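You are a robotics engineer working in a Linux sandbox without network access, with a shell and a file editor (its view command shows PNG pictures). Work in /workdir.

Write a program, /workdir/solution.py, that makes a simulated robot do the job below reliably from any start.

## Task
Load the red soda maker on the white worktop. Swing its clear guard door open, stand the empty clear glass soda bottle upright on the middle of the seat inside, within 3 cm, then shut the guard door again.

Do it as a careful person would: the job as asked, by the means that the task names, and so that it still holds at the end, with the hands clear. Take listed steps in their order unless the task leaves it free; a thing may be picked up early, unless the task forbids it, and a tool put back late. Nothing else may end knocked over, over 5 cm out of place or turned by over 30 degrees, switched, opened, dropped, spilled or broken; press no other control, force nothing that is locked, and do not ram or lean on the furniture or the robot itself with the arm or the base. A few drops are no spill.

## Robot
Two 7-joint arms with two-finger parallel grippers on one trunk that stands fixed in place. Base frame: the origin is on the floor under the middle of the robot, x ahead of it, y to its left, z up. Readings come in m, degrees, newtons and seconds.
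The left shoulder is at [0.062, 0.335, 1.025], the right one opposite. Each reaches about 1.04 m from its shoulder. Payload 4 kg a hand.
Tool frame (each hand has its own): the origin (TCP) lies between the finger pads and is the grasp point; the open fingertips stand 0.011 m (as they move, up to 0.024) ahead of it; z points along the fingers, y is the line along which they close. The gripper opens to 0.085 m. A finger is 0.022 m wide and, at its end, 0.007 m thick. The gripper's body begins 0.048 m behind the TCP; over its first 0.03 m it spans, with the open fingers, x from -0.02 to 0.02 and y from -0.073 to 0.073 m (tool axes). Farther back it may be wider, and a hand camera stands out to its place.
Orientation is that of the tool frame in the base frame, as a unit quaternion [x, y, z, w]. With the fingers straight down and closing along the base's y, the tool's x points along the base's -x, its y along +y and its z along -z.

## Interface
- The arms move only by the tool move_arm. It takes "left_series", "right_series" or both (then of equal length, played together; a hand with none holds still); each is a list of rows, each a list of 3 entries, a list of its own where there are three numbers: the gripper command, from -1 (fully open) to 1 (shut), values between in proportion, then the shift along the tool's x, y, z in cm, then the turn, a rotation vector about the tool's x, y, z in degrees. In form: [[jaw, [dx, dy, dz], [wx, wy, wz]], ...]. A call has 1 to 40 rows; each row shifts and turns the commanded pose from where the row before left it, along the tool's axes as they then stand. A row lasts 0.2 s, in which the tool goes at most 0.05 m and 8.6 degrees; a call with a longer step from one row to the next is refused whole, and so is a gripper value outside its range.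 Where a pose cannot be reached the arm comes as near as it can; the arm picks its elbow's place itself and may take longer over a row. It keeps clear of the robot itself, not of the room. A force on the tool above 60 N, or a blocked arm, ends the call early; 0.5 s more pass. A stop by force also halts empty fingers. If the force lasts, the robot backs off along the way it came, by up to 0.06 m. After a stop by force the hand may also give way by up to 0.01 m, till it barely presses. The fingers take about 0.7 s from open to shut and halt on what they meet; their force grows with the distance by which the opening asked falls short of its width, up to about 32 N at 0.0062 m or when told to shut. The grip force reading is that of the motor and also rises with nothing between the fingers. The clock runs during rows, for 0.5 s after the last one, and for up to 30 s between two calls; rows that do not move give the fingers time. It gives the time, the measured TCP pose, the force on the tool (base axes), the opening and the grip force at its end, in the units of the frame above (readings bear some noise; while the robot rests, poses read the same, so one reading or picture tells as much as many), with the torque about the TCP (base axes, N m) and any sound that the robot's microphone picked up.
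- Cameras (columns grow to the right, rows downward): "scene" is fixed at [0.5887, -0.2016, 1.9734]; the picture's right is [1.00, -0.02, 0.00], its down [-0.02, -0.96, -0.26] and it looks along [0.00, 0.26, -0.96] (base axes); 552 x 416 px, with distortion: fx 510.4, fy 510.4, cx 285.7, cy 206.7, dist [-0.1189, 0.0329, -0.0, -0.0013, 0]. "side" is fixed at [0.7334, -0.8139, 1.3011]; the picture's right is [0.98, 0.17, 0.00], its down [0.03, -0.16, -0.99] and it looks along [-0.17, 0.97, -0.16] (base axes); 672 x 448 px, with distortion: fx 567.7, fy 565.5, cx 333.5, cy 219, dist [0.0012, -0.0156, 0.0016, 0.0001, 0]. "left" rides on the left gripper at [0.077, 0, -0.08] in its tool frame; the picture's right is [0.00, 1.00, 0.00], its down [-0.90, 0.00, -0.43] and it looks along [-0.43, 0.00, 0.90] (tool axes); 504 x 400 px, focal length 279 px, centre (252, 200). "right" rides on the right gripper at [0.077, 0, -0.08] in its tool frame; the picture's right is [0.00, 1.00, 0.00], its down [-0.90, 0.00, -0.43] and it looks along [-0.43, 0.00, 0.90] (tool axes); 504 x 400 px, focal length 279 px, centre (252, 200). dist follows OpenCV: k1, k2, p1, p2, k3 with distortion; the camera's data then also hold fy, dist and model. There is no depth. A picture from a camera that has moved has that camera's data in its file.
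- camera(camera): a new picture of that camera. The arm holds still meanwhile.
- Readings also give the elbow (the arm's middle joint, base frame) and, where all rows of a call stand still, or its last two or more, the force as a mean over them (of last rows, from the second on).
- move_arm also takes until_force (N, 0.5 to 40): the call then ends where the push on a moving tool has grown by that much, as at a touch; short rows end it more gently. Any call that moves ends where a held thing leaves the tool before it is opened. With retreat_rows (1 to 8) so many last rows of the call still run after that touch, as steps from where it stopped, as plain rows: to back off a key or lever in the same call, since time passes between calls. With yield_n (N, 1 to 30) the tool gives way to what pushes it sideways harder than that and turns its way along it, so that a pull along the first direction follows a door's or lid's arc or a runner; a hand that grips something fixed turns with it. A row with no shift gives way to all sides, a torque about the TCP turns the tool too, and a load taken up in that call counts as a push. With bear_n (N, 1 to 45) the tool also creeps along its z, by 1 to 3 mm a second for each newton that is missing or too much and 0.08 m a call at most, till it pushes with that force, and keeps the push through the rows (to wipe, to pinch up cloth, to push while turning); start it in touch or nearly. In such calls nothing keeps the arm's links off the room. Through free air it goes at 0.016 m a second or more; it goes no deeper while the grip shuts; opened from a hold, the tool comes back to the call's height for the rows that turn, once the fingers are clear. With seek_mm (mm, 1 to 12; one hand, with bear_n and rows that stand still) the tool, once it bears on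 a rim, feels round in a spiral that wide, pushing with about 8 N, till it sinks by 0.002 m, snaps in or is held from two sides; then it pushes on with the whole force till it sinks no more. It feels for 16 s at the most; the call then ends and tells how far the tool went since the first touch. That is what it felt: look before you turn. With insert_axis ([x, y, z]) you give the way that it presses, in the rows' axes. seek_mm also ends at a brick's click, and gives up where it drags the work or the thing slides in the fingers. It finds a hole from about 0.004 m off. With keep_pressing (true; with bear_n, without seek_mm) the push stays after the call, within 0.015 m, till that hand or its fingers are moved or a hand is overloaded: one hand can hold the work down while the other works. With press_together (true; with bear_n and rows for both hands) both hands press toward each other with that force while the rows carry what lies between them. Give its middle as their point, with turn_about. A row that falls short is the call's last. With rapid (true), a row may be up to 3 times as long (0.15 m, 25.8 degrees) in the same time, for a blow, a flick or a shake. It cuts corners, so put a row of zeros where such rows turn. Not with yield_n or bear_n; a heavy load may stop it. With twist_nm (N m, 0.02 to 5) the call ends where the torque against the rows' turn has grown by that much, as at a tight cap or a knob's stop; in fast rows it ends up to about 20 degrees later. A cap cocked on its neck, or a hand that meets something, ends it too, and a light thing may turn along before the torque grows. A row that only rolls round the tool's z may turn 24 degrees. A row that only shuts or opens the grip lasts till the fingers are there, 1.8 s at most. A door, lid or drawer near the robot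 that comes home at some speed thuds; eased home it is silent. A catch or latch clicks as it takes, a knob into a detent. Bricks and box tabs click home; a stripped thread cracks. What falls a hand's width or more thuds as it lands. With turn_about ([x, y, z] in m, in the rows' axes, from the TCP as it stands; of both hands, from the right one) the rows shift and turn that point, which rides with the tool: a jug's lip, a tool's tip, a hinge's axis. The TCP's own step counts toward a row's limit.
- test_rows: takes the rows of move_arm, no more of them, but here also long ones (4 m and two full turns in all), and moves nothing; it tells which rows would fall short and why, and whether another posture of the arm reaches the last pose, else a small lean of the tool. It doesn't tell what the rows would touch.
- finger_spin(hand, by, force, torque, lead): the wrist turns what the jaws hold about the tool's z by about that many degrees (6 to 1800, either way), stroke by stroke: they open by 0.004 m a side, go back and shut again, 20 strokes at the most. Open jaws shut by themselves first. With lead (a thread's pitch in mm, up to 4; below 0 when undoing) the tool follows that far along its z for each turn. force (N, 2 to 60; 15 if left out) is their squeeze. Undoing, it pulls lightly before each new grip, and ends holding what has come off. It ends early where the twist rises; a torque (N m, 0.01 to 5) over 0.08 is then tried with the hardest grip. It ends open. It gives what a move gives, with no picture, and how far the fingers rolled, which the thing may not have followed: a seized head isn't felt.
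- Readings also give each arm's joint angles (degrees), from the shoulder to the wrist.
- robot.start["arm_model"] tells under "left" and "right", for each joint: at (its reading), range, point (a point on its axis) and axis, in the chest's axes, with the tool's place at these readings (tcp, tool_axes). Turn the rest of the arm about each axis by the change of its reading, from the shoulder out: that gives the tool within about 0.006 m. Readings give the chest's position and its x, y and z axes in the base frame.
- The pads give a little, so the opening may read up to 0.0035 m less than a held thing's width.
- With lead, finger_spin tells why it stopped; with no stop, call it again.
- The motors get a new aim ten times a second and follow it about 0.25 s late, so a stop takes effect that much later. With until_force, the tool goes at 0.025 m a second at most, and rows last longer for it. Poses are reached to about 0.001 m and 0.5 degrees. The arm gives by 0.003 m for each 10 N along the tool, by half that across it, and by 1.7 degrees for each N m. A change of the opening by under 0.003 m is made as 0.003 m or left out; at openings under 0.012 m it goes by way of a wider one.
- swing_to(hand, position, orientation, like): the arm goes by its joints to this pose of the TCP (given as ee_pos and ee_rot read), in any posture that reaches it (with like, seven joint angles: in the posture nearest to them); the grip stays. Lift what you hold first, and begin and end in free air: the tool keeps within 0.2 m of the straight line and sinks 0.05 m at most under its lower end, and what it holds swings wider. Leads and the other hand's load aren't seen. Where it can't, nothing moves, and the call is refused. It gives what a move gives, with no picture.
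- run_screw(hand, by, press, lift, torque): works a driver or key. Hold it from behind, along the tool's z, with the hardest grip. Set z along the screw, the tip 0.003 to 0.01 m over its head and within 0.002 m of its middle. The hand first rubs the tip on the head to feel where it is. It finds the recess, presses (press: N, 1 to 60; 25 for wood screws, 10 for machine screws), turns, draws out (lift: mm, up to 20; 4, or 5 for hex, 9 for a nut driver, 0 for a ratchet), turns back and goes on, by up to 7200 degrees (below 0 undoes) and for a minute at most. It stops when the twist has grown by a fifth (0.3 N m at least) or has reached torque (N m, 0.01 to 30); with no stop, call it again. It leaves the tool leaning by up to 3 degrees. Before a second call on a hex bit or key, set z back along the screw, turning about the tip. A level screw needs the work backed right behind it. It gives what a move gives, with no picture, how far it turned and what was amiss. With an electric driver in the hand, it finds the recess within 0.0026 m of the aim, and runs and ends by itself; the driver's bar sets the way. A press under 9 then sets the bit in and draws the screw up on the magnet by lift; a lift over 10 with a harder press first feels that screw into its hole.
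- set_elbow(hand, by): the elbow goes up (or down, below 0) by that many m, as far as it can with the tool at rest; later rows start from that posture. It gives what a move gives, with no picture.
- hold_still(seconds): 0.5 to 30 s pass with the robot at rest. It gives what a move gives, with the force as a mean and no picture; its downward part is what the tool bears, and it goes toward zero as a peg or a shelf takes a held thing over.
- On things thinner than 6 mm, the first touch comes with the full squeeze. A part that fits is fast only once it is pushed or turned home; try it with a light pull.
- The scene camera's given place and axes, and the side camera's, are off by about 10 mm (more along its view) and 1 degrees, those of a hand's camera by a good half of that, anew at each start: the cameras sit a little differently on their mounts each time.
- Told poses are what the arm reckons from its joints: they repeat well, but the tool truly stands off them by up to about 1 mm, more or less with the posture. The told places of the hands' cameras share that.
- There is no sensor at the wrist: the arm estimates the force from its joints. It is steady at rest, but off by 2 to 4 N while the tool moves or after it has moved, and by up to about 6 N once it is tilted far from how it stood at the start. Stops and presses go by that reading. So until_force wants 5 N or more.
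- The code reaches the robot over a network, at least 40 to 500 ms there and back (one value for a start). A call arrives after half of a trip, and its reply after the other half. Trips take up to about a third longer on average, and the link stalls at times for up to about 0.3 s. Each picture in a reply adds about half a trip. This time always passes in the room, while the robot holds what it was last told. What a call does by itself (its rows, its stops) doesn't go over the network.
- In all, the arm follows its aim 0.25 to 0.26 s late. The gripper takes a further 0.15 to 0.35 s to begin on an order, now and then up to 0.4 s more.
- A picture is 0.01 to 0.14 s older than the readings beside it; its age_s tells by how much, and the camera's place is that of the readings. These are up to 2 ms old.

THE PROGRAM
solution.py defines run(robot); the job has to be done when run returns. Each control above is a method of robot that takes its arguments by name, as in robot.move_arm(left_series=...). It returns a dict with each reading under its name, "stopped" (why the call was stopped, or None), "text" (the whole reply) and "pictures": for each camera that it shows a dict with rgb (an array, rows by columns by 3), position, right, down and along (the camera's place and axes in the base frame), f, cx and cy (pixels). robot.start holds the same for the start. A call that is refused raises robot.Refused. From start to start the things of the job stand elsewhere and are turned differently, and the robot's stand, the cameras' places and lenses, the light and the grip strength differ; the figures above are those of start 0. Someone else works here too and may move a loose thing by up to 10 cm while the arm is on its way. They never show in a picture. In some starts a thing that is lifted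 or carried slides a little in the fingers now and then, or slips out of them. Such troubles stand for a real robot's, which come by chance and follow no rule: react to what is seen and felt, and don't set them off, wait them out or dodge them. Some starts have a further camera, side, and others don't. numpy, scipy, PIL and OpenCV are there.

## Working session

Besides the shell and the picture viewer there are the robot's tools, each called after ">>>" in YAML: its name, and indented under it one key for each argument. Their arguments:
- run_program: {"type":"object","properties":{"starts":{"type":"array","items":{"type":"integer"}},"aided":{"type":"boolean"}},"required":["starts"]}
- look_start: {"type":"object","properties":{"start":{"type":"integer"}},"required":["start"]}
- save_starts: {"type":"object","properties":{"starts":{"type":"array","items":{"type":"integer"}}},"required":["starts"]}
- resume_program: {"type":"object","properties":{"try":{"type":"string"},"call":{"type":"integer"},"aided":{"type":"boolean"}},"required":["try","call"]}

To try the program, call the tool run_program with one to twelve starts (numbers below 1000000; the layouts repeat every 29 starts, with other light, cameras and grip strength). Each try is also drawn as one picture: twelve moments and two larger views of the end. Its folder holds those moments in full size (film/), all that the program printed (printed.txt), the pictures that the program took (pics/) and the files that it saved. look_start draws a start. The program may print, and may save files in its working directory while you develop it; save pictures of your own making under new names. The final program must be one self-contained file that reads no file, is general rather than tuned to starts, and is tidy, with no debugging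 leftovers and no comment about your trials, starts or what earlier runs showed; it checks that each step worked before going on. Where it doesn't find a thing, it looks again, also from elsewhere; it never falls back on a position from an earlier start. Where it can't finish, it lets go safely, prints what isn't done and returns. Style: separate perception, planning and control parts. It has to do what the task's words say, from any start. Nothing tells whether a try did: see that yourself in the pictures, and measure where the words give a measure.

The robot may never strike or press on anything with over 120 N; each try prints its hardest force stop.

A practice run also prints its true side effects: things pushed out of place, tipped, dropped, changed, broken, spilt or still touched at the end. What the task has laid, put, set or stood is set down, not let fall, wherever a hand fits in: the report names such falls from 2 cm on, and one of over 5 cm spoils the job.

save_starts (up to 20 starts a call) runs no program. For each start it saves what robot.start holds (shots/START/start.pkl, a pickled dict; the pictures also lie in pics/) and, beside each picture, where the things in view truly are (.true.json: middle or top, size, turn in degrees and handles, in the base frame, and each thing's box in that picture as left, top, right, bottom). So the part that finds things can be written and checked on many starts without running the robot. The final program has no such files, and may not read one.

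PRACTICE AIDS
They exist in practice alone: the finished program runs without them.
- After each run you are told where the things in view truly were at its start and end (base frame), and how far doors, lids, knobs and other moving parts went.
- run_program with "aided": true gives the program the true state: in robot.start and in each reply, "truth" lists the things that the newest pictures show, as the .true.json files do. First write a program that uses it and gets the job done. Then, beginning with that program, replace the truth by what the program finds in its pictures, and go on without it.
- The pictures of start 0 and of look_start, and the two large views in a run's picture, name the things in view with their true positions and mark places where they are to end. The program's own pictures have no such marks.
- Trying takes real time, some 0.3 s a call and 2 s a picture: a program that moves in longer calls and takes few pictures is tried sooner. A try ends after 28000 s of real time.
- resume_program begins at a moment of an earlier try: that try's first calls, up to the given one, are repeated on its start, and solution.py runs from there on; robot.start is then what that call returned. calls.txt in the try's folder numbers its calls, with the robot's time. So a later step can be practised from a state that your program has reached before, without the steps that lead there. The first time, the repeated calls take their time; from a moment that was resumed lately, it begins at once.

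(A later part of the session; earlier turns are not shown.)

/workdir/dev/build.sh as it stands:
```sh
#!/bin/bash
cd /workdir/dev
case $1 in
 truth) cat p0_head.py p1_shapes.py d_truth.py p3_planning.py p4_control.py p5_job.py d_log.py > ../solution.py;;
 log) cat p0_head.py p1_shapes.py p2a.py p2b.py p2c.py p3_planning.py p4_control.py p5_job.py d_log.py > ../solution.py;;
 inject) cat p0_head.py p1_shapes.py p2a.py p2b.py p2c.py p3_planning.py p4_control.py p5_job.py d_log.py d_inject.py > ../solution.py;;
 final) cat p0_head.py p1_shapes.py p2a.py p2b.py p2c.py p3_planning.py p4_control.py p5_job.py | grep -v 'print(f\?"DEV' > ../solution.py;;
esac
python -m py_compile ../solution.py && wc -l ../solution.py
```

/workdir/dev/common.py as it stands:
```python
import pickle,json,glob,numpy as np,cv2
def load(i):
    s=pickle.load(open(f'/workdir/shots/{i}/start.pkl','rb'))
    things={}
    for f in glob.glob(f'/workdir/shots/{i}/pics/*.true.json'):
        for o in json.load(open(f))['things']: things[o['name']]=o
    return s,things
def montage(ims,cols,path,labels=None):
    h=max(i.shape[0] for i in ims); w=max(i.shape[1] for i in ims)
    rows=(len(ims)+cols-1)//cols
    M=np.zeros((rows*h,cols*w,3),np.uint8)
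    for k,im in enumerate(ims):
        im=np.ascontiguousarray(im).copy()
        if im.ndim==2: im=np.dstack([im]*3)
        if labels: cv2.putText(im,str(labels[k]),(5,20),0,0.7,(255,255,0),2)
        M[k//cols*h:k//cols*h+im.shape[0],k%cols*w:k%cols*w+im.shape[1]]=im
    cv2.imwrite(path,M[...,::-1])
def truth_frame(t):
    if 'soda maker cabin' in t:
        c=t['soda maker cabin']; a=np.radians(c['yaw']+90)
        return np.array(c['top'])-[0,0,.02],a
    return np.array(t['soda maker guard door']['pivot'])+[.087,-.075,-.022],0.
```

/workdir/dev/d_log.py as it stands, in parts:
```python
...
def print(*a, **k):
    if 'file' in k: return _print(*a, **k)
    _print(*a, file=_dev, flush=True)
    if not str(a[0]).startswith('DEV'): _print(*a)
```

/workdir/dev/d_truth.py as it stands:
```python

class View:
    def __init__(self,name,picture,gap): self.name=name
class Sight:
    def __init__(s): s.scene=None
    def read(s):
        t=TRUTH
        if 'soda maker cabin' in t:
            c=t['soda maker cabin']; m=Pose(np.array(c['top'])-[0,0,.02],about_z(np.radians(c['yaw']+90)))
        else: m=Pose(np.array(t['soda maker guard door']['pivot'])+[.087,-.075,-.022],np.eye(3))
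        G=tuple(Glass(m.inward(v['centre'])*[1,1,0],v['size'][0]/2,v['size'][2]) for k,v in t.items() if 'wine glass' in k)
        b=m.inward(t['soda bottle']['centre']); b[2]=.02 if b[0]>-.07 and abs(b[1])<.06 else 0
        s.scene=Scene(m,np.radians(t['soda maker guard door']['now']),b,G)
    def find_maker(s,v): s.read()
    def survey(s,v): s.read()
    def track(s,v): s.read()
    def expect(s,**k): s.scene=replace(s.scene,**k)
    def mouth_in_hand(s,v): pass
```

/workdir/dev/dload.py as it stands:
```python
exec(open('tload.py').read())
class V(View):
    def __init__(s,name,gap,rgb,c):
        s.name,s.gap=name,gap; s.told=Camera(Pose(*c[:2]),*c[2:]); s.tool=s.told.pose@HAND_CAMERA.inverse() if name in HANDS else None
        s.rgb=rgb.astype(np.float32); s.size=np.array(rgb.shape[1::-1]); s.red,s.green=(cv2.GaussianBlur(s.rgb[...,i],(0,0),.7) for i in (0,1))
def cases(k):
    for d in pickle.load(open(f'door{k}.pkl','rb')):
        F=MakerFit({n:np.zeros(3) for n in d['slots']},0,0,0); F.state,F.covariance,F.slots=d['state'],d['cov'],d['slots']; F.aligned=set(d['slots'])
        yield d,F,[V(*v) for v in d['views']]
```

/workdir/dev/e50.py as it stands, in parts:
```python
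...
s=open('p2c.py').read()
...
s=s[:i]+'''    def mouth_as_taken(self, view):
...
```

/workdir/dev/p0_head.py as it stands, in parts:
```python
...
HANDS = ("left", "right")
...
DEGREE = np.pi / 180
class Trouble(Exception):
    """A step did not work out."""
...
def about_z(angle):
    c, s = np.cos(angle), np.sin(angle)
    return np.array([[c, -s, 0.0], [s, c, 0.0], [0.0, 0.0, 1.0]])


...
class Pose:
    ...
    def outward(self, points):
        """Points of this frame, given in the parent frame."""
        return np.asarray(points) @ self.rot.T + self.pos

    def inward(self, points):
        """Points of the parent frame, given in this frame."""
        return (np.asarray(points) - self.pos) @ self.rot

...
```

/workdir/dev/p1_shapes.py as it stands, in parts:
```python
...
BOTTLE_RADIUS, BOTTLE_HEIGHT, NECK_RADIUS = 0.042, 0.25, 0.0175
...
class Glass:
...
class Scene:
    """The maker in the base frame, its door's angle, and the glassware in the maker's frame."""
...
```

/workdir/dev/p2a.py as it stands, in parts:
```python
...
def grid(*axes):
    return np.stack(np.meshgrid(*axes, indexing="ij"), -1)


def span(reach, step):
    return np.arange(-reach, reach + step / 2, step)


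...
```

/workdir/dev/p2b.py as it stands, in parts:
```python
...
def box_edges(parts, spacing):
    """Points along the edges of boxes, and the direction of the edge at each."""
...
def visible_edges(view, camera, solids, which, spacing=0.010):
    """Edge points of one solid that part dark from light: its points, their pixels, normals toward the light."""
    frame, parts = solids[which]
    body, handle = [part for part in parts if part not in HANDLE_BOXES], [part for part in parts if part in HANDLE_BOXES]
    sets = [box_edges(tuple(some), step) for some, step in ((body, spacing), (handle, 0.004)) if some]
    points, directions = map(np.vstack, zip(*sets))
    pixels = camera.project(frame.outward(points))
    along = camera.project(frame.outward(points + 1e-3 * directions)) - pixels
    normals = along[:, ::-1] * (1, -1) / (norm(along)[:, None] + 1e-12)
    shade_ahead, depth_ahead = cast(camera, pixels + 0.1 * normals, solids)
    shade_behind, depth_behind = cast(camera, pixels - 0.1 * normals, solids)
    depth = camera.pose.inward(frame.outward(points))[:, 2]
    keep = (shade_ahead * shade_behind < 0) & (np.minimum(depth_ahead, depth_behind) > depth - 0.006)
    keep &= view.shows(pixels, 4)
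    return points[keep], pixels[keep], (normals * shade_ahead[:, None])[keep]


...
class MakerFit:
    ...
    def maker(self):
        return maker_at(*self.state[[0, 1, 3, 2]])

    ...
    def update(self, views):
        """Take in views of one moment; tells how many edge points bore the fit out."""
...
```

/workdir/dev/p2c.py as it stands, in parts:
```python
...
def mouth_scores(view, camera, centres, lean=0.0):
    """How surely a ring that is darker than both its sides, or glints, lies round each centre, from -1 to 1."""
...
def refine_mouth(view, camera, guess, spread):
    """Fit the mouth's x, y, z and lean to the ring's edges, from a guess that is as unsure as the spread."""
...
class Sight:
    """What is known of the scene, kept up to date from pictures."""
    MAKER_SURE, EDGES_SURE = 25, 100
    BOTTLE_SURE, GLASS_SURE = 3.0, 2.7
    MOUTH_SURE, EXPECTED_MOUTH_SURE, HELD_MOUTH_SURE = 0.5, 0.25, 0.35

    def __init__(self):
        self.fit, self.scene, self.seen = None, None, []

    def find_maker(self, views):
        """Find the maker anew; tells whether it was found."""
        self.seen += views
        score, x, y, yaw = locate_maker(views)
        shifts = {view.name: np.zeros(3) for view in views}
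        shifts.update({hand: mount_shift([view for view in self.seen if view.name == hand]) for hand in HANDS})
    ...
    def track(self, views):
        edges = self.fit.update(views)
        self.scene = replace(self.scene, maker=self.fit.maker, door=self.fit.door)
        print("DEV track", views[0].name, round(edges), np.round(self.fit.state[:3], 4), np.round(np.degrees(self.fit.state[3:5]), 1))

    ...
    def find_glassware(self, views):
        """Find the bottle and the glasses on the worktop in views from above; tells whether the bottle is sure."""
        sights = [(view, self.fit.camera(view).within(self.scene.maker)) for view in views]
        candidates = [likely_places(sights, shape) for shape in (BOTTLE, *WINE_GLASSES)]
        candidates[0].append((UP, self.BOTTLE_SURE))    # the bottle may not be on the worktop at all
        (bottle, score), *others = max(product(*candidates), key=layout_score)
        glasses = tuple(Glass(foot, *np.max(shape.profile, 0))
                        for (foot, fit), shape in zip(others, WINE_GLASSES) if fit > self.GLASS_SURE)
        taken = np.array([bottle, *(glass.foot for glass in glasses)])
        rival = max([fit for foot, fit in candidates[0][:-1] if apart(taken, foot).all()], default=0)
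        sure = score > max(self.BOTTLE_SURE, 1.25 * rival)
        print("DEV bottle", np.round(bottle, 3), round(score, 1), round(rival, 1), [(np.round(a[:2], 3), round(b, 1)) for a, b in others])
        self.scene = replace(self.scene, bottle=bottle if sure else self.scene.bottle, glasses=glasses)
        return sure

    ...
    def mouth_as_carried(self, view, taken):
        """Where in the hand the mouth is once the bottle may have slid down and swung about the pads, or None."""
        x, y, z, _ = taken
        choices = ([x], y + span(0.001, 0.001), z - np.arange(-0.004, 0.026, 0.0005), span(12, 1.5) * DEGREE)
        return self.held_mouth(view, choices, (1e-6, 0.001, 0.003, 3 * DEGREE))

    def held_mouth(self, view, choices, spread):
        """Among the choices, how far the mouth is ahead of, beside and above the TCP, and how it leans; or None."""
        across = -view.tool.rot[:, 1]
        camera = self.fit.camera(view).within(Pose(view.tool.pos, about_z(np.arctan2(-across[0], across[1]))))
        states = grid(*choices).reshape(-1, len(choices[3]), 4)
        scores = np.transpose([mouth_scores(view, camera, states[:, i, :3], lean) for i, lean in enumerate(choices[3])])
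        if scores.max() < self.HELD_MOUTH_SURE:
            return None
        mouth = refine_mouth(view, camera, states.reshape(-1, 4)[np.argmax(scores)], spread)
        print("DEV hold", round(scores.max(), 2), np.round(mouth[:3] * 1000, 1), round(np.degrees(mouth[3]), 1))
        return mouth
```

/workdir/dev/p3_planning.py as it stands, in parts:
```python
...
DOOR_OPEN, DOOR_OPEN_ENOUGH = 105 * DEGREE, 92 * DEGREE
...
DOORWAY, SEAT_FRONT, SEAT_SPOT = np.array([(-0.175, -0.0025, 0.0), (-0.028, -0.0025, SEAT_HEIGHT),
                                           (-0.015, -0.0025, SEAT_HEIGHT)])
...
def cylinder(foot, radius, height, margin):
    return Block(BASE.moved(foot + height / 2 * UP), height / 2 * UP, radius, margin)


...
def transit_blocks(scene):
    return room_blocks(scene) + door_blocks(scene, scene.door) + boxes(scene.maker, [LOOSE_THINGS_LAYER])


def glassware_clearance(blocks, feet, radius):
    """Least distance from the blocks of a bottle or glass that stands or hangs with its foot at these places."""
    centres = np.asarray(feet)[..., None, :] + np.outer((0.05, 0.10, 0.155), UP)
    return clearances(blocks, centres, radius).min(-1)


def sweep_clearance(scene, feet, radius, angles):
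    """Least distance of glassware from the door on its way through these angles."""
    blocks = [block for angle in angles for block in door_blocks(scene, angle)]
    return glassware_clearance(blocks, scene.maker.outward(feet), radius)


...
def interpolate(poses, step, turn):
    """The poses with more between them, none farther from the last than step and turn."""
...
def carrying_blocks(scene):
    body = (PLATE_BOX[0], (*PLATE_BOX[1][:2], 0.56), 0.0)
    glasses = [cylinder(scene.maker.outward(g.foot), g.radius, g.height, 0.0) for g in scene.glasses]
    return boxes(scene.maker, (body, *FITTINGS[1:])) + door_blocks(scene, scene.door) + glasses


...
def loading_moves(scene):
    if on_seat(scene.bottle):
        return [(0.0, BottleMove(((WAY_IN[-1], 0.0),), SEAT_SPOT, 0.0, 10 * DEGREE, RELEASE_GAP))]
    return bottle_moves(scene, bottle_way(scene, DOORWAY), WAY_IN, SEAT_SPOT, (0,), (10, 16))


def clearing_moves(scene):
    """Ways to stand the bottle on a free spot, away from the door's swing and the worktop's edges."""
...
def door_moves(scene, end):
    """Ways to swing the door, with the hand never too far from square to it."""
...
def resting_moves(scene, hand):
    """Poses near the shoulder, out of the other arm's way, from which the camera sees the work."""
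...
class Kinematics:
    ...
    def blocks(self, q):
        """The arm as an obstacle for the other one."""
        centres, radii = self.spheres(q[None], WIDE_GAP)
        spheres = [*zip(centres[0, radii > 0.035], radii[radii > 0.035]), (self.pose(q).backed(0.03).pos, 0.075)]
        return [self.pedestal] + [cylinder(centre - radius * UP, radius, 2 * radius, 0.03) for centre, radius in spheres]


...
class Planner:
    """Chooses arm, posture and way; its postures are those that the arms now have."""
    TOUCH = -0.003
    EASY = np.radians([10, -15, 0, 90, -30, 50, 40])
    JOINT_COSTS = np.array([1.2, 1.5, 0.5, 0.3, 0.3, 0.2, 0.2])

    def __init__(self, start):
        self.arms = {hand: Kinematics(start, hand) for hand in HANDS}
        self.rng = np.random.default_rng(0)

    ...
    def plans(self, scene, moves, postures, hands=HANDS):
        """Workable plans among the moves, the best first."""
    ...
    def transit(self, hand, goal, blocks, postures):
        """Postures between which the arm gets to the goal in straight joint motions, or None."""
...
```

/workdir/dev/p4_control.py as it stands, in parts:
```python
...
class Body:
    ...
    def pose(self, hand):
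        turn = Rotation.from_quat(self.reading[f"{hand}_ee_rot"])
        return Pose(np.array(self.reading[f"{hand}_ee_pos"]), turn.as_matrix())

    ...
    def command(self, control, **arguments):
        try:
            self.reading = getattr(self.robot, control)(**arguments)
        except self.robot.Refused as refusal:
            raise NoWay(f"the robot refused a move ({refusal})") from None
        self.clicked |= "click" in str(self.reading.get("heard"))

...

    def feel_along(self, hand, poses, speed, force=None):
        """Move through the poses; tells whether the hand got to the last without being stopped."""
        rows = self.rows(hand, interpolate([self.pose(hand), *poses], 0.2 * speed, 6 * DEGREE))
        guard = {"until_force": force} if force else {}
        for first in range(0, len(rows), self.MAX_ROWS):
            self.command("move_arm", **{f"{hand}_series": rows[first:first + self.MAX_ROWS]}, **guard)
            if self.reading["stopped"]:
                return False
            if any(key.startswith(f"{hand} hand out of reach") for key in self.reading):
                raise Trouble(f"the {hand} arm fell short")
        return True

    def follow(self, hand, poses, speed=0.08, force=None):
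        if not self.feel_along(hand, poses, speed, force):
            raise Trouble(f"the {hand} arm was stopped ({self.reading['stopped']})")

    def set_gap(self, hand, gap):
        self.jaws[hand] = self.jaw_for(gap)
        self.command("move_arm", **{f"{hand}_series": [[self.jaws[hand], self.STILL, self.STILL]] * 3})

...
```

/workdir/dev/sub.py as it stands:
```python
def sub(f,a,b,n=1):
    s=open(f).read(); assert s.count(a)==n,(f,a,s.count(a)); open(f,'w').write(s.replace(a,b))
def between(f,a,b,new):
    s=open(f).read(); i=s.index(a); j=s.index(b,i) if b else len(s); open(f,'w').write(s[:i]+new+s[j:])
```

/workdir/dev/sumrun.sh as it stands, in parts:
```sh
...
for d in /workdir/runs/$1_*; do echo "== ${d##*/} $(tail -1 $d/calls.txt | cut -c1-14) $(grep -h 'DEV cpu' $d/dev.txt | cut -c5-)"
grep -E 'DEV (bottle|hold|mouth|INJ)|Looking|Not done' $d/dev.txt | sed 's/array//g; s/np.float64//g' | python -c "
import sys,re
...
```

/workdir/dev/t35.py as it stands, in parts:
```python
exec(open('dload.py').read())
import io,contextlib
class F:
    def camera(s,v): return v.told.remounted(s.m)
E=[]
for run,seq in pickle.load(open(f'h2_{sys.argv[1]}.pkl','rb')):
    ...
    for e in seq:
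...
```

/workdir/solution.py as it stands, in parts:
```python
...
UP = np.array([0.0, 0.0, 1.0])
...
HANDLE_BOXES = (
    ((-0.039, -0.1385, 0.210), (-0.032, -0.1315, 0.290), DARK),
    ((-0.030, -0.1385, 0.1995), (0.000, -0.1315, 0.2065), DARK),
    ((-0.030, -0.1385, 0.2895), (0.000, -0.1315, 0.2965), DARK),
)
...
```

```bash
cd /workdir/dev; cat > e51.py <<'EOF'
exec(open('sub.py').read())
sub('p2c.py','''        x, y, z, _ = taken
        choices = ([x], y + span(0.001, 0.001), z - np.arange(-0.004, 0.026, 0.0005), span(12, 1.5) * DEGREE)
''','''        x, y, z, lean = taken
        choices = ([x], y + span(0.001, 0.001), z - np.arange(-0.004, 0.026, 0.0005), lean + span(12, 1.5) * DEGREE)
''')
sub('p2c.py','''        states = grid(*choices).reshape(-1, len(choices[3]), 4)
        scores = np.transpose([mouth_scores(view, camera, states[:, i, :3], lean) for i, lean in enumerate(choices[3])])
''','''        places, leans = grid(*choices[:3]).reshape(-1, 3), choices[3]
        scores = np.transpose([mouth_scores(view, camera, places, lean) - self.LEAN_COST * abs(lean - np.mean(leans))
                               for lean in leans])
''')
sub('p2c.py','states.reshape(-1, 4)[np.argmax(scores)]','grid(*choices).reshape(-1, 4)[np.argmax(scores)]')
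sub('p2c.py','''HELD_MOUTH_SURE = 0.5, 0.25, 0.35
''','''HELD_MOUTH_SURE = 0.5, 0.25, 0.35
    LEAN_COST = 0.01 / DEGREE
''')
EOF
python e51.py; python t37.py | head -3; (python t35.py 0 > o0.txt &  python t35.py 1 > o1.txt; wait); cat o0.txt o1.txt | python -c "
import sys,re,collections
C=collections.Counter(); Z=collections.Counter()
for l in sys.stdin:
    for m in re.finditer(r' (-?\d+),(-?\d+)(\((-?\d+),(-?\d+)\))?',l.split('|')[1]):
        C[int(m[2])-int(m[5] or 0)]+=1
        if m[3]: Z[int(m[1])-int(m[4])]+=1
    if 'none' in l: print(l)
print(sorted(C.items())); print(sorted(Z.items()))"
```

```text
DEV hold 0.76 [16.4  0.9  5.8] -0.0
DEV hold 0.77 [16.4  0.2  5.9] 0.7
DEV hold 0.52 [16.4  0.8  5. ] -1.0
[(-3, 1), (-2, 16), (-1, 40), (0, 155), (1, 53), (2, 12), (3, 2)]
[(-2, 1), (-1, 21), (0, 81), (1, 50), (2, 14)]
```

```bash
cd /workdir/dev; for d in ../runs/021_*; do echo -n "${d##*_} "; grep "DEV bottle" $d/dev.txt | sed 's/array//g; s/np.float64//g; s/DEV bottle//' | awk '{printf "%s | ", $0}' | sed 's/  */ /g' | cut -c1-230; echo; done; ls ../runs/021_start200
```

```text
start200  [-0.295 -0.048 0. ] 7.6 1.8 [(([-0.292, 0.276]), (5.8)), (([-0.289, 0.408]), (3.6))] | [-0.295 -0.048 0. ] 6.6 1.9 [(([-0.292, 0.276]), (6.9)), (([-0.292, 0.405]), (4.3))] | 

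start201  [-0.319 -0.228 0. ] 4.2 1.9 [(([-0.289, 0.144]), (7.6)), (([-0.289, 0.273]), (5.3))] | [-0.319 -0.231 0. ] 4.4 1.9 [(([-0.289, 0.141]), (6.3)), (([-0.292, 0.273]), (5.7))] | 

start202  [-0.235 -0.141 0. ] 5.1 2.0 [(([-0.238, 0.222]), (5.4)), (([-0.238, 0.351]), (4.2))] | [-0.232 -0.144 0. ] 4.7 2.0 [(([-0.241, 0.219]), (4.4)), (([-0.241, 0.351]), (4.1))] | 

start203  [-0.286 -0.111 0. ] 5.3 1.8 [(([-0.367, 0.219]), (8.4)), (([-0.367, 0.348]), (4.5))] | [-0.286 -0.111 0. ] 6.2 1.9 [(([-0.367, 0.219]), (5.8)), (([-0.367, 0.348]), (4.6))] | 

start204  [-0.253 -0.072 0. ] 6.0 1.7 [(([-0.289, 0.084]), (8.0)), (([-0.292, 0.213]), (5.3))] | [-0.253 -0.072 0. ] 5.6 1.9 [(([-0.289, 0.084]), (7.5)), (([-0.289, 0.216]), (5.0))] | 

start205  [-0.268 -0.081 0. ] 6.8 1.8 [(([-0.232, 0.219]), (4.1)), (([-0.232, 0.351]), (3.5))] | [-0.268 -0.081 0. ] 5.8 1.8 [(([-0.232, 0.219]), (3.8)), (([-0.229, 0.351]), (3.9))] | 

start206  [-0.142 0.117 0. ] 3.5 2.1 [(([-0.292, 0.273]), (6.1)), (([-0.292, 0.402]), (3.6))] | [-0.205 -0.15 0. ] 5.2 2.3 [(([-0.289, 0.273]), (6.7)), (([-0.292, 0.399]), (3.4))] | [-0.205 -0.15 0. ] 4.7 2.2 [(([-0.292, 0.273]), (6.6)), (

start207  [-0.364 -0.099 0. ] 4.7 1.9 [(([-0.289, 0.267]), (7.6)), (([-0.289, 0.396]), (5.7))] | [-0.364 -0.099 0. ] 5.3 1.8 [(([-0.289, 0.267]), (5.7)), (([-0.289, 0.396]), (4.9))] | 

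start208  [-0.187 -0.219 0. ] 5.3 1.9 [(([-0.289, 0.051]), (8.4)), (([-0.289, 0.18 ]), (7.1))] | [-0.187 -0.222 0. ] 4.6 2.1 [(([-0.289, 0.048]), (7.6)), (([-0.289, 0.18 ]), (6.1))] | 

start209  [-0.379 0.084 0. ] 3.3 1.8 [(([-0.289, 0.276]), (5.3)), (([-0.289, 0.408]), (3.5))] | [0. 0. 1.] 3.0 2.5 [(([-0.292, 0.276]), (4.3)), (([-0.289, 0.408]), (3.9))] | [-0.379 0.084 0. ] 3.4 2.1 [(([-0.289, 0.279]), (6.6)), (([-0.289

start210  [-0.316 -0.135 0. ] 5.4 1.8 [(([-0.289, 0.114]), (7.2)), (([-0.289, 0.246]), (5.0))] | [-0.316 -0.135 0. ] 6.7 2.1 [(([-0.289, 0.114]), (7.1)), (([-0.292, 0.243]), (5.2))] | 

start211  [-0.232 -0.066 0. ] 5.2 1.7 [(([-0.226, 0.219]), (4.5)), (([-0.226, 0.351]), (5.3))] | [-0.232 -0.066 0. ] 4.7 2.0 [(([-0.226, 0.219]), (5.2)), (([-0.226, 0.351]), (5.1))] | [-0.229 -0.066 0. ] 4.7 2.0 [(([-0.226, 0.219]), (5.6))

calls.txt
dev.txt
film
film.png
log.pkl
moves.txt
pics
printed.txt
solution.py
```

```bash
cd /workdir/dev; cat > e52.py <<'EOF'
exec(open('sub.py').read())
between('p4_control.py','    def feel_along(','    def set_gap(','''    def feel_along(self, hand, poses, speed, force=None):
        """Move through the poses; tells what kept the hand from getting to the last, if anything did."""
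        rows = self.rows(hand, interpolate([self.pose(hand), *poses], 0.2 * speed, 6 * DEGREE))
        guard = {"until_force": force} if force else {}
        for first in range(0, len(rows), self.MAX_ROWS):
            self.command("move_arm", **{f"{hand}_series": rows[first:first + self.MAX_ROWS]}, **guard)
            if self.reading["stopped"]:
                return self.reading["stopped"]
            if any(key.startswith(f"{hand} hand out of reach") for key in self.reading):
                return "out of reach"
        return None

    def follow(self, hand, poses, speed=0.08, force=None):
        if hindrance := self.feel_along(hand, poses, speed, force):
            raise Trouble(f"the {hand} arm was stopped ({hindrance})")

''')
sub('p2c.py','        edges = self.fit.update(views)\n        self.scene = replace','        self.fit.update(views)\n        self.scene = replace')
sub('p2c.py','views[0].name, round(edges), ','views[0].name, ')
EOF
python e52.py; grep -n "feel_along" p5_job.py; cat tplan.py; python - <<'EOF'
import json,glob
for i in range(29):
    T={}
    for f in glob.glob(f'/workdir/shots/{i}/pics/*.true.json'):
        d=json.load(open(f)); d=d if isinstance(d,list) else d.get('things',d)
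        for t in d: T[t['name']]=t
    g=T.get('soda maker guard door',{}); print(i,g.get('pivot'),[ (k.split()[1],T[k].get('centre')[:2]) for k in T if 'glass' in k and 'wine' in k or k=='soda bottle'])
EOF
```

```text
191:            self.body.feel_along(hand, [arc[-1].moved(0.015 * self.scene.maker.rot[:, 0])], 0.008, 40)
254:                self.body.feel_along(hand, [self.body.pose(hand).moved(back)], 0.025)
257:            self.body.feel_along(hand, [self.body.pose(hand).moved(-drop * UP)], 0.012, 10)
import sys,time
from common import *
for f in ('p0_head','p1_shapes','p3_planning'): exec(open(f+'.py').read())
np.set_printoptions(precision=3,suppress=True,linewidth=200)
def scene_of(t):
    o,a=truth_frame(t); m=Pose(o,about_z(a))
    G=tuple(Glass(m.inward(v['centre'])*[1,1,0],v['size'][0]/2,v['size'][2]) for k,v in t.items() if 'wine glass' in k)
    return Scene(m,0.,m.inward(t['soda bottle']['centre'])*[1,1,0],G)
def show(name,P,sc,plans,q,t0):
    for k,p in enumerate(plans):
        tr=P.transit(p.hand,p.posture,transit_blocks(sc),q)
        if tr is not None: break
    else: print('  ',name,'NO PLAN',len(plans)); return None
    m=p.move
    d=[round(np.degrees(v)) if 'yaw' in k or k in('pitch','end') else v if k=='gap' else v[0][0] if k=='stops' else sc.maker.inward(v.pos) if k=='pose' else '' for k,v in m.__dict__.items()]
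    L=sum(norm(a-b) for a,b in zip(tr,tr[1:]))
    print('  ',name,k or '','%.1f'%p.cost,p.hand[0],np.round(np.degrees(p.posture)).astype(int),'L%.1f'%L+'v'*(len(tr)>2),*d,'%.0fs'%(time.time()-t0))
    return p
for i in map(int,sys.argv[1:]):
    s,t=load(i); sc=scene_of(t); P=Planner(s); q={h:np.radians(s[h+'_joint angles']) for h in HANDS}
    print(i,sc.bottle)
    for h in HANDS:
        t0=time.time(); p=show('rest',P,sc,P.plans(sc,resting_moves(sc,h),q,[h]),q,t0)
        if p: q[h]=p.posture
    for h in HANDS:
        t0=time.time(); show('look',P,sc,P.plans(sc,lookout_moves(sc,LOOKOUTS[HANDS.index(h)]),q),q,t0)
    if sweep_clearance(sc,sc.bottle,BOTTLE_RADIUS,np.linspace(0,DOOR_OPEN,22))<.02:
        t0=time.time(); p=show('clear',P,sc,P.plans(sc,clearing_moves(sc),q),q,t0)
        if p: sc=replace(sc,bottle=p.move.goal)
    t0=time.time(); show('open',P,sc,P.plans(sc,door_moves(sc,DOOR_OPEN),q),q,t0); sc=replace(sc,door=DOOR_OPEN)
    t0=time.time()
    if not show('load',P,sc,P.plans(sc,loading_moves(sc),q),q,t0):
        t0=time.time(); p=show('stage',P,sc,P.plans(sc,clearing_moves(sc),q),q,t0)
        if p: sc=replace(sc,bottle=p.move.goal); show('load',P,sc,P.plans(sc,loading_moves(sc),q),q,t0)
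    sc=replace(sc,bottle=SEAT_SPOT)
    t0=time.time(); show('shut',P,sc,P.plans(sc,door_moves(sc,0),q),q,t0)
0 [0.828, 0.075, 0.932] [('bottle', [0.63, -0.111]), ('white', [0.549, 0.22]), ('red', [0.549, 0.35])]
1 [0.878, 0.025, 0.932] [('bottle', [0.714, -0.122]), ('red', [0.675, 0.165]), ('white', [0.675, 0.035])]
2 [0.828, 0.075, 0.932] [('bottle', [0.649, -0.082]), ('white', [0.684, 0.22])]
3 [0.828, 0.075, 0.932] [('bottle', [0.773, 0.117]), ('white', [0.625, 0.271]), ('red', [0.625, 0.401])]
4 [0.828, 0.075, 0.932] [('bottle', [0.552, -0.098]), ('white', [0.625, 0.267]), ('red', [0.625, 0.397])]
5 [0.828, 0.075, 0.932] [('bottle', [0.729, -0.221]), ('red', [0.625, 0.179]), ('white', [0.625, 0.049])]
6 [0.568, 0.674, 0.932] [('bottle', [0.353, 0.474]), ('white', [0.281, 0.674])]
7 [0.878, 0.025, 0.932] [('bottle', [0.649, -0.184]), ('red', [0.675, 0.195]), ('white', [0.675, 0.065])]
8 [0.828, 0.075, 0.932] [('bottle', [0.685, -0.067]), ('white', [0.69, 0.22])]
9 [0.878, 0.075, 0.932] [('bottle', [0.566, 0.05]), ('white', [0.675, 0.178]), ('red', [0.675, 0.308])]
10 [0.878, 0.125, 0.932] [('bottle', [0.728, -0.193]), ('white', [0.675, 0.212]), ('red', [0.675, 0.342])]
11 [0.878, 0.125, 0.932] [('bottle', [0.675, -0.045]), ('red', [0.675, 0.24]), ('white', [0.675, 0.11])]
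12 [0.828, 0.075, 0.932] [('bottle', [0.613, -0.107]), ('red', [0.625, 0.167]), ('white', [0.625, 0.037])]
13 [0.828, 0.075, 0.932] [('bottle', [0.711, -0.269]), ('red', [0.625, 0.162]), ('white', [0.625, 0.032])]
14 [0.828, 0.075, 0.932] [('bottle', [0.661, -0.172]), ('white', [0.625, 0.141]), ('red', [0.625, 0.271])]
15 [0.878, 0.075, 0.932] [('bottle', [0.64, 0.02])]
16 [0.828, 0.025, 0.932] [('bottle', [0.685, -0.187]), ('red', [0.558, 0.3]), ('white', [0.558, 0.17])]
17 [0.828, 0.075, 0.932] [('bottle', [0.695, 0.161]), ('white', [0.582, 0.22]), ('red', [0.582, 0.35])]
18 [0.878, 0.025, 0.932] [('bottle', [0.659, -0.221]), ('red', [0.675, 0.212]), ('white', [0.675, 0.082])]
19 [0.828, 0.075, 0.932] [('bottle', [0.795, -0.158]), ('red', [0.625, 0.189]), ('white', [0.625, 0.059])]
20 [0.828, 0.075, 0.932] [('bottle', [0.605, 0.037]), ('white', [0.574, 0.22]), ('red', [0.574, 0.35])]
21 [0.878, 0.075, 0.932] [('bottle', [0.835, -0.158]), ('white', [0.71, 0.22])]
22 [0.828, 0.075, 0.932] [('bottle', [0.623, 0.113]), ('white', [0.703, 0.22])]
23 [0.828, 0.025, 0.932] [('bottle', [0.563, -0.103]), ('red', [0.625, 0.245]), ('white', [0.625, 0.115])]
24 [0.828, 0.025, 0.932] [('bottle', [0.618, -0.247]), ('white', [0.625, 0.13]), ('red', [0.625, 0.26])]
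25 [0.828, 0.075, 0.932] [('bottle', [0.513, 0.057]), ('white', [0.582, 0.22]), ('red', [0.582, 0.35])]
26 [0.828, 0.075, 0.932] [('bottle', [0.621, -0.049]), ('white', [0.625, 0.276]), ('red', [0.625, 0.406])]
27 [0.878, 0.125, 0.932] [('bottle', [0.648, -0.18]), ('white', [0.675, 0.191]), ('red', [0.675, 0.321])]
28 [0.878, 0.075, 0.932] [('bottle', [0.732, -0.142])]
```

```bash
cd /workdir/dev; nproc; cat > tstress.py <<'EOF'
import sys,time
from common import *
for f in ('p0_head','p1_shapes','p3_planning'): exec(open(f+'.py').read())
np.set_printoptions(precision=3,suppress=True,linewidth=200)
def scene_of(t):
    o,a=truth_frame(t); m=Pose(o,about_z(a))
    G=tuple(Glass(m.inward(v['centre'])*[1,1,0],v['size'][0]/2,v['size'][2]) for k,v in t.items() if 'wine glass' in k)
    return Scene(m,0.,m.inward(t['soda bottle']['centre'])*[1,1,0],G)
def pick(P,sc,moves,q,hands=HANDS):
    for p in P.plans(sc,moves,q,hands)[:8]:
        if P.transit(p.hand,p.posture,transit_blocks(sc),q) is not None: return p
def job(P,sc,q):
    log=''
    if sweep_clearance(sc,sc.bottle,BOTTLE_RADIUS,np.linspace(0,DOOR_OPEN,22))<.02:
        p=pick(P,sc,clearing_moves(sc),q)
        if not p: return 'FAIL clear'
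        sc=replace(sc,bottle=p.move.goal); log+='c'+('^' if p.move.stops[0][0][2]>.1 else '')
    for end in np.linspace(DOOR_OPEN, DOOR_OPEN_ENOUGH, 5)[:-1]:
        if all(sweep_clearance(sc,g.foot,g.radius,np.linspace(0,end,22))>0 for g in sc.glasses): break
    else: return 'FAIL glass in swing'
    if not pick(P,sc,door_moves(sc,end),q): return 'FAIL open'
    sc=replace(sc,door=end)
    p=pick(P,sc,loading_moves(sc),q)
    if not p:
        p=pick(P,sc,clearing_moves(sc),q)
        if not p: return 'FAIL stage'
        sc=replace(sc,bottle=p.move.goal); log+='s'+('^' if p.move.stops[0][0][2]>.1 else '')
        p=pick(P,sc,loading_moves(sc),q)
        if not p: return 'FAIL load'
    log+='^' if p.move.stops[0][0][2]>.1 else ''
    sc=replace(sc,bottle=SEAT_SPOT)
    if not pick(P,sc,door_moves(sc,0),q): return 'FAIL shut'
    return 'ok'+log
for i in map(int,sys.argv[2:]):
    rng=np.random.default_rng(i+100*int(sys.argv[1])); s,t=load(i); sc0=scene_of(t); P=Planner(s); q={h:np.radians(s[h+'_joint angles']) for h in HANDS}
    for h in HANDS: q[h]=pick(P,sc0,resting_moves(sc0,h),q,[h]).posture
    out=[]
    for k in range(5):
        while True:
            a=rng.uniform(0,2*np.pi); b=sc0.bottle+rng.uniform(.05,.10)*np.array([np.cos(a),np.sin(a),0])
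            if b[0]>-.40 and b[1]>-.285 and glassware_clearance(carrying_blocks(sc0),sc0.maker.outward(b),BOTTLE_RADIUS)>.012: break
        r=job(P,replace(sc0,bottle=b),q); out.append(r if r[:2]=='ok' else f'{r} {b[:2]}')
    print(i,*out,flush=True)
EOF
N=$(nproc); export OMP_NUM_THREADS=1 OPENBLAS_NUM_THREADS=1; seq 0 28 | timeout 570 xargs -P $N -n 1 python tstress.py 0 2>&1 | sort -n
```

```text
2
0 ok ok ok ok ok
1 ok okc okc ok ok
2 okc ok ok okc okc
3 okc okc okc okc okc
4 ok ok ok ok ok
5 ok ok ok ok ok
6 okc okc okc ok ok
7 ok ok ok ok ok
8 okc okc ok ok okc
9 ok ok ok ok ok
10 ok ok ok ok ok
11 okc ok okc okc ok
12 ok ok ok ok ok
13 ok ok ok ok ok
14 ok ok ok ok ok
15 ok ok ok ok ok
16 ok okc ok ok okc
17 okc okc ok okc ok
18 ok ok ok ok ok
19 ok ok ok ok ok
```

```bash
cd /workdir/dev; export OMP_NUM_THREADS=1 OPENBLAS_NUM_THREADS=1; seq 20 28 | timeout 570 xargs -P 2 -n 1 python tstress.py 0 2>&1 | sort -n
```

```text
20 ok okc ok okc ok
21 ok ok ok ok ok
22 ok ok okc ok ok
23 ok ok ok ok ok
24 ok ok ok ok ok
25 ok ok ok ok ok
26 ok okc ok ok ok
27 ok ok ok ok ok
28 ok ok ok ok ok
```

```bash
cd /workdir/dev; ./build.sh final; cd ..; python -m pyflakes solution.py 2>&1 | head; awk 'length>120{print FILENAME": "FNR": "length}' solution.py; grep -n "DEV\|open(\|pickle\|truth\|print(" solution.py; python - <<'EOF'
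import ast,re,collections
s=open('/workdir/solution.py').read(); t=ast.parse(s)
W=collections.Counter(re.findall(r'[A-Za-z_]\w*',re.sub(r'""".*?"""|#.*?\n','',s,flags=re.S)))
names=set()
for n in ast.walk(t):
    if isinstance(n,(ast.FunctionDef,ast.ClassDef)): names.add(n.name)
    if isinstance(n,ast.Name) and isinstance(n.ctx,ast.Store): names.add(n.id)
    if isinstance(n,ast.Attribute) and isinstance(n.ctx,ast.Store): names.add(n.attr)
    if isinstance(n,ast.alias): names.add(n.asname or n.name)
print('once:',[n for n in names if W[n]<2])
for f in ast.walk(t):
    if isinstance(f,ast.FunctionDef):
        st={n.id for n in ast.walk(f) if isinstance(n,ast.Name) and isinstance(n.ctx,ast.Store)}|{a.arg for a in f.args.args}
        ld={n.id for n in ast.walk(f) if isinstance(n,ast.Name) and isinstance(n.ctx,ast.Load)}
        if st-ld-{'_','self'}: print(f.name,st-ld-{'_','self'})
EOF
grep -n "#" solution.py | grep -v "^[0-9]*:# ---" | cut -c1-150
```

```text
1533 ../solution.py
python3.13: No module named pyflakes
solution.py: 385: 121
solution.py: 1082: 121
1293:                print(f"Looking again: {trouble}.")
1294:        print(f"Not done: {' and '.join(self.still_to_do())}.")
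once: ['__matmul__']
83:# Boxes are (low corner, high corner, shade); those of the door are measured from the hinge.
104:# Solids that the robot keeps clear of are (low corner, high corner, margin).
110:    ((-0.45, -1.50, -0.91), (0.20, 0.47, 0.00), 0.005),    # counter
111:    ((0.178, -1.50, 0.00), (0.60, 0.60, 1.60), 0.015),     # back wall
112:    ((-0.50, 0.466, -0.91), (0.20, 1.10, 1.40), 0.015),    # tall cabinet
113:    ((-0.19, -1.50, 0.55), (0.18, -0.08, 1.40), 0.015),    # wall cupboards
114:    ((-0.22, -0.08, 0.58), (0.18, 0.15, 0.80), 0.015),     # clamp lever
115:    ((-0.14, 0.18, 0.00), (0.08, 0.38, 0.14), 0.008),      # glass polisher
116:    ((-0.06, 0.24, 0.14), (0.03, 0.32, 0.30), 0.008),      # its mop
117:    ((0.05, -0.17, 0.00), (0.13, -0.075, 0.40), 0.010),    # gas cylinder
118:    ((-0.18, -0.62, 0.00), (0.15, -0.42, 0.32), 0.015),    # tap
271:# Finding the maker by its colours
343:# Fitting the maker, its door and the cameras' mounts to the edges in the pictures
522:# Finding glassware by the dark lines of its outline
597:# Finding the bottle's mouth, which shows as a thick dark ring from close by
692:        candidates[0].append((UP, self.BOTTLE_SURE))    # the bottle may not be on the worktop at all
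749:NECK_AHEAD = 0.014        # the knuckles are wider than the cabin, so the neck goes near the fingertips
752:CARRY_HEIGHT = SEAT_HEIGHT + 0.016    # low, yet over the seat's edge should the bottle slide a little
756:          SEAT_FRONT + 0.005 * UP, SEAT_SPOT + 0.005 * UP)    # the last stretch is low, to pass under the gas tube
1319:    # Looking
1364:    # Getting about
1416:    # The door
1455:    # The bottle
```

```bash
cd /workdir/dev; cat > e53.py <<'EOF'
exec(open('sub.py').read())
sub('p2b.py','''    body, handle = [part for part in parts if part not in HANDLE_BOXES], [part for part in parts if part in HANDLE_BOXES]
    sets = [box_edges(tuple(some), step) for some, step in ((body, spacing), (handle, 0.004)) if some]
''','''    handle = tuple(part for part in parts if part in HANDLE_BOXES)
    body = tuple(part for part in parts if part not in handle)
    sets = [box_edges(some, step) for some, step in ((body, spacing), (handle, 0.004)) if some]
''')
sub('p3_planning.py','''        return [self.pedestal] + [cylinder(centre - radius * UP, radius, 2 * radius, 0.03) for centre, radius in spheres]
''','''        links = [cylinder(centre - radius * UP, radius, 2 * radius, 0.03) for centre, radius in spheres]
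        return [self.pedestal, *links]
''')
sub('p3_planning.py','''"""Chooses arm, posture and way; its postures are those that the arms now have."""''','''"""Chooses arm, posture and way, given the postures that both arms have."""''')
EOF
python e53.py; ./build.sh final; awk 'length>120{print FILENAME": "FNR": "length}' ../solution.py; sed -n '655,745p' ../solution.py; cp ../solution.py /workdir/dev/final_v1.py
```

```text
1535 ../solution.py
    LEAN_COST = 0.01 / DEGREE

    def __init__(self):
        self.fit, self.scene, self.seen = None, None, []

    def find_maker(self, views):
        """Find the maker anew; tells whether it was found."""
        self.seen += views
        score, x, y, yaw = locate_maker(views)
        shifts = {view.name: np.zeros(3) for view in views}
        shifts.update({hand: mount_shift([view for view in self.seen if view.name == hand]) for hand in HANDS})
        fits = [MakerFit(shifts, x, y, yaw + turn) for turn in span(8, 4) * DEGREE]
        edges = [fit.update(views) for fit in fits]
        if score < self.MAKER_SURE or max(edges) < self.EDGES_SURE:
            return False
        self.fit = fits[np.argmax(edges)]
        self.scene = Scene(self.fit.maker, self.fit.door)
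        return True

    def track(self, views):
        self.fit.update(views)
        self.scene = replace(self.scene, maker=self.fit.maker, door=self.fit.door)

    def expect_door(self, angle):
        self.fit.reset_door(angle)
        self.scene = replace(self.scene, door=angle)

    def find_door(self, views):
        """Find the door at any angle, though rather where it was left."""
        angles = np.arange(0, 111, 2) * DEGREE
        scores = [sum(self.fit.door_score(view, angle) for view in views) for angle in angles]
        self.expect_door(angles[np.argmax(scores + 8 * np.exp(-((angles - self.scene.door) / (8 * DEGREE)) ** 2))])
        self.track(views)

    def find_glassware(self, views):
        """Find the bottle and the glasses on the worktop in views from above; tells whether the bottle is sure."""
        sights = [(view, self.fit.camera(view).within(self.scene.maker)) for view in views]
        candidates = [likely_places(sights, shape) for shape in (BOTTLE, *WINE_GLASSES)]
        candidates[0].append((UP, self.BOTTLE_SURE))    # the bottle may not be on the worktop at all
        (bottle, score), *others = max(product(*candidates), key=layout_score)
        glasses = tuple(Glass(foot, *np.max(shape.profile, 0))
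                        for (foot, fit), shape in zip(others, WINE_GLASSES) if fit > self.GLASS_SURE)
        taken = np.array([bottle, *(glass.foot for glass in glasses)])
        rival = max([fit for foot, fit in candidates[0][:-1] if apart(taken, foot).all()], default=0)
        sure = score > max(self.BOTTLE_SURE, 1.25 * rival)
        self.scene = replace(self.scene, bottle=bottle if sure else self.scene.bottle, glasses=glasses)
        return sure

    def expect_bottle(self, foot):
        self.scene = replace(self.scene, bottle=foot)

    def spot_bottle(self, view):
        """Look for the standing bottle's mouth round where it was; tells whether it was seen."""
        camera = self.fit.camera(view).within(self.scene.maker)
        around = grid(span(0.12, 0.0015), span(0.12, 0.0015), [0.0]).reshape(-1, 3)
        mouths = standing_places(self.scene.bottle + around) + BOTTLE_HEIGHT * UP
        scores = mouth_scores(view, camera, mouths) * (np.abs(norm(mouths - camera.pose.pos) - 0.2) < 0.13)
        expected = np.exp(-(norm((mouths - self.scene.bottle)[:, :2]) / 0.02) ** 2)
        scores += (self.MOUTH_SURE - self.EXPECTED_MOUTH_SURE) * expected
        if scores.max() < self.MOUTH_SURE:
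            return False
        mouth = refine_mouth(view, camera, np.r_[mouths[np.argmax(scores)], 0.0], (0.003, 0.003, 1e-6, 1e-6))[:3]
        self.expect_bottle(np.r_[mouth[:2], round(mouth[2] - BOTTLE_HEIGHT, 3)])
        return True

    def mouth_as_taken(self, view):
        """Where in the hand the mouth of the bottle is while that still stands, or None."""
        height = self.scene.maker.outward(self.scene.bottle)[2] + BOTTLE_HEIGHT - view.tool.pos[2]
        choices = (0.012 + span(0.015, 0.0007), span(0.003, 0.001), [height], [0.0])
        mouth = self.held_mouth(view, choices, (0.002, 0.002, 1e-6, 1e-6))
        return None if mouth is None else self.mouth_as_carried(view, mouth)

    def mouth_as_carried(self, view, taken):
        """Where in the hand the mouth is once the bottle may have slid down and swung about the pads, or None."""
        x, y, z, lean = taken
        choices = ([x], y + span(0.001, 0.001), z - np.arange(-0.004, 0.026, 0.0005), lean + span(12, 1.5) * DEGREE)
        return self.held_mouth(view, choices, (1e-6, 0.001, 0.003, 3 * DEGREE))

    def held_mouth(self, view, choices, spread):
        """Among the choices, how far the mouth is ahead of, beside and above the TCP, and how it leans; or None."""
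        across = -view.tool.rot[:, 1]
        camera = self.fit.camera(view).within(Pose(view.tool.pos, about_z(np.arctan2(-across[0], across[1]))))
        places, leans = grid(*choices[:3]).reshape(-1, 3), choices[3]
        scores = np.transpose([mouth_scores(view, camera, places, lean) - self.LEAN_COST * abs(lean - np.mean(leans))
                               for lean in leans])
        if scores.max() < self.HELD_MOUTH_SURE:
            return None
        mouth = refine_mouth(view, camera, grid(*choices).reshape(-1, 4)[np.argmax(scores)], spread)
        return mouth
```

```bash
cd /workdir/dev; cat > e54.py <<'EOF'
exec(open('sub.py').read())
between('p2c.py','        mouth = refine_mouth(view, camera, grid(*choices)',None,'''        return refine_mouth(view, camera, grid(*choices).reshape(-1, 4)[np.argmax(scores)], spread)
''')
open('d_log.py','a').write('''_hm = Sight.held_mouth
def _held_mouth(s, *a):
    m = _hm(s, *a)
    if m is not None: print("DEV hold", 0.0, np.round(m[:3] * 1000, 1), round(np.degrees(m[3]), 1))
    return m
Sight.held_mouth = _held_mouth
''')
EOF
python e54.py; ./build.sh final; cp ../solution.py final_v1.py; grep -c DEV ../solution.py; sed -n '738,750p' ../solution.py
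```

```text
1534 ../solution.py
0
        scores = np.transpose([mouth_scores(view, camera, places, lean) - self.LEAN_COST * abs(lean - np.mean(leans))
                               for lean in leans])
        if scores.max() < self.HELD_MOUTH_SURE:
            return None
        return refine_mouth(view, camera, grid(*choices).reshape(-1, 4)[np.argmax(scores)], spread)


# ------------------------------------------------------------------ planning

WIDE_GAP, NARROW_GAP, RELEASE_GAP, HANDLE_GAP = 0.085, 0.048, 0.043, 0.032
NECK_GRIP_HEIGHT = 0.238
NECK_AHEAD = 0.014        # the knuckles are wider than the cabin, so the neck goes near the fingertips
HANDLE_AHEAD = 0.008
```

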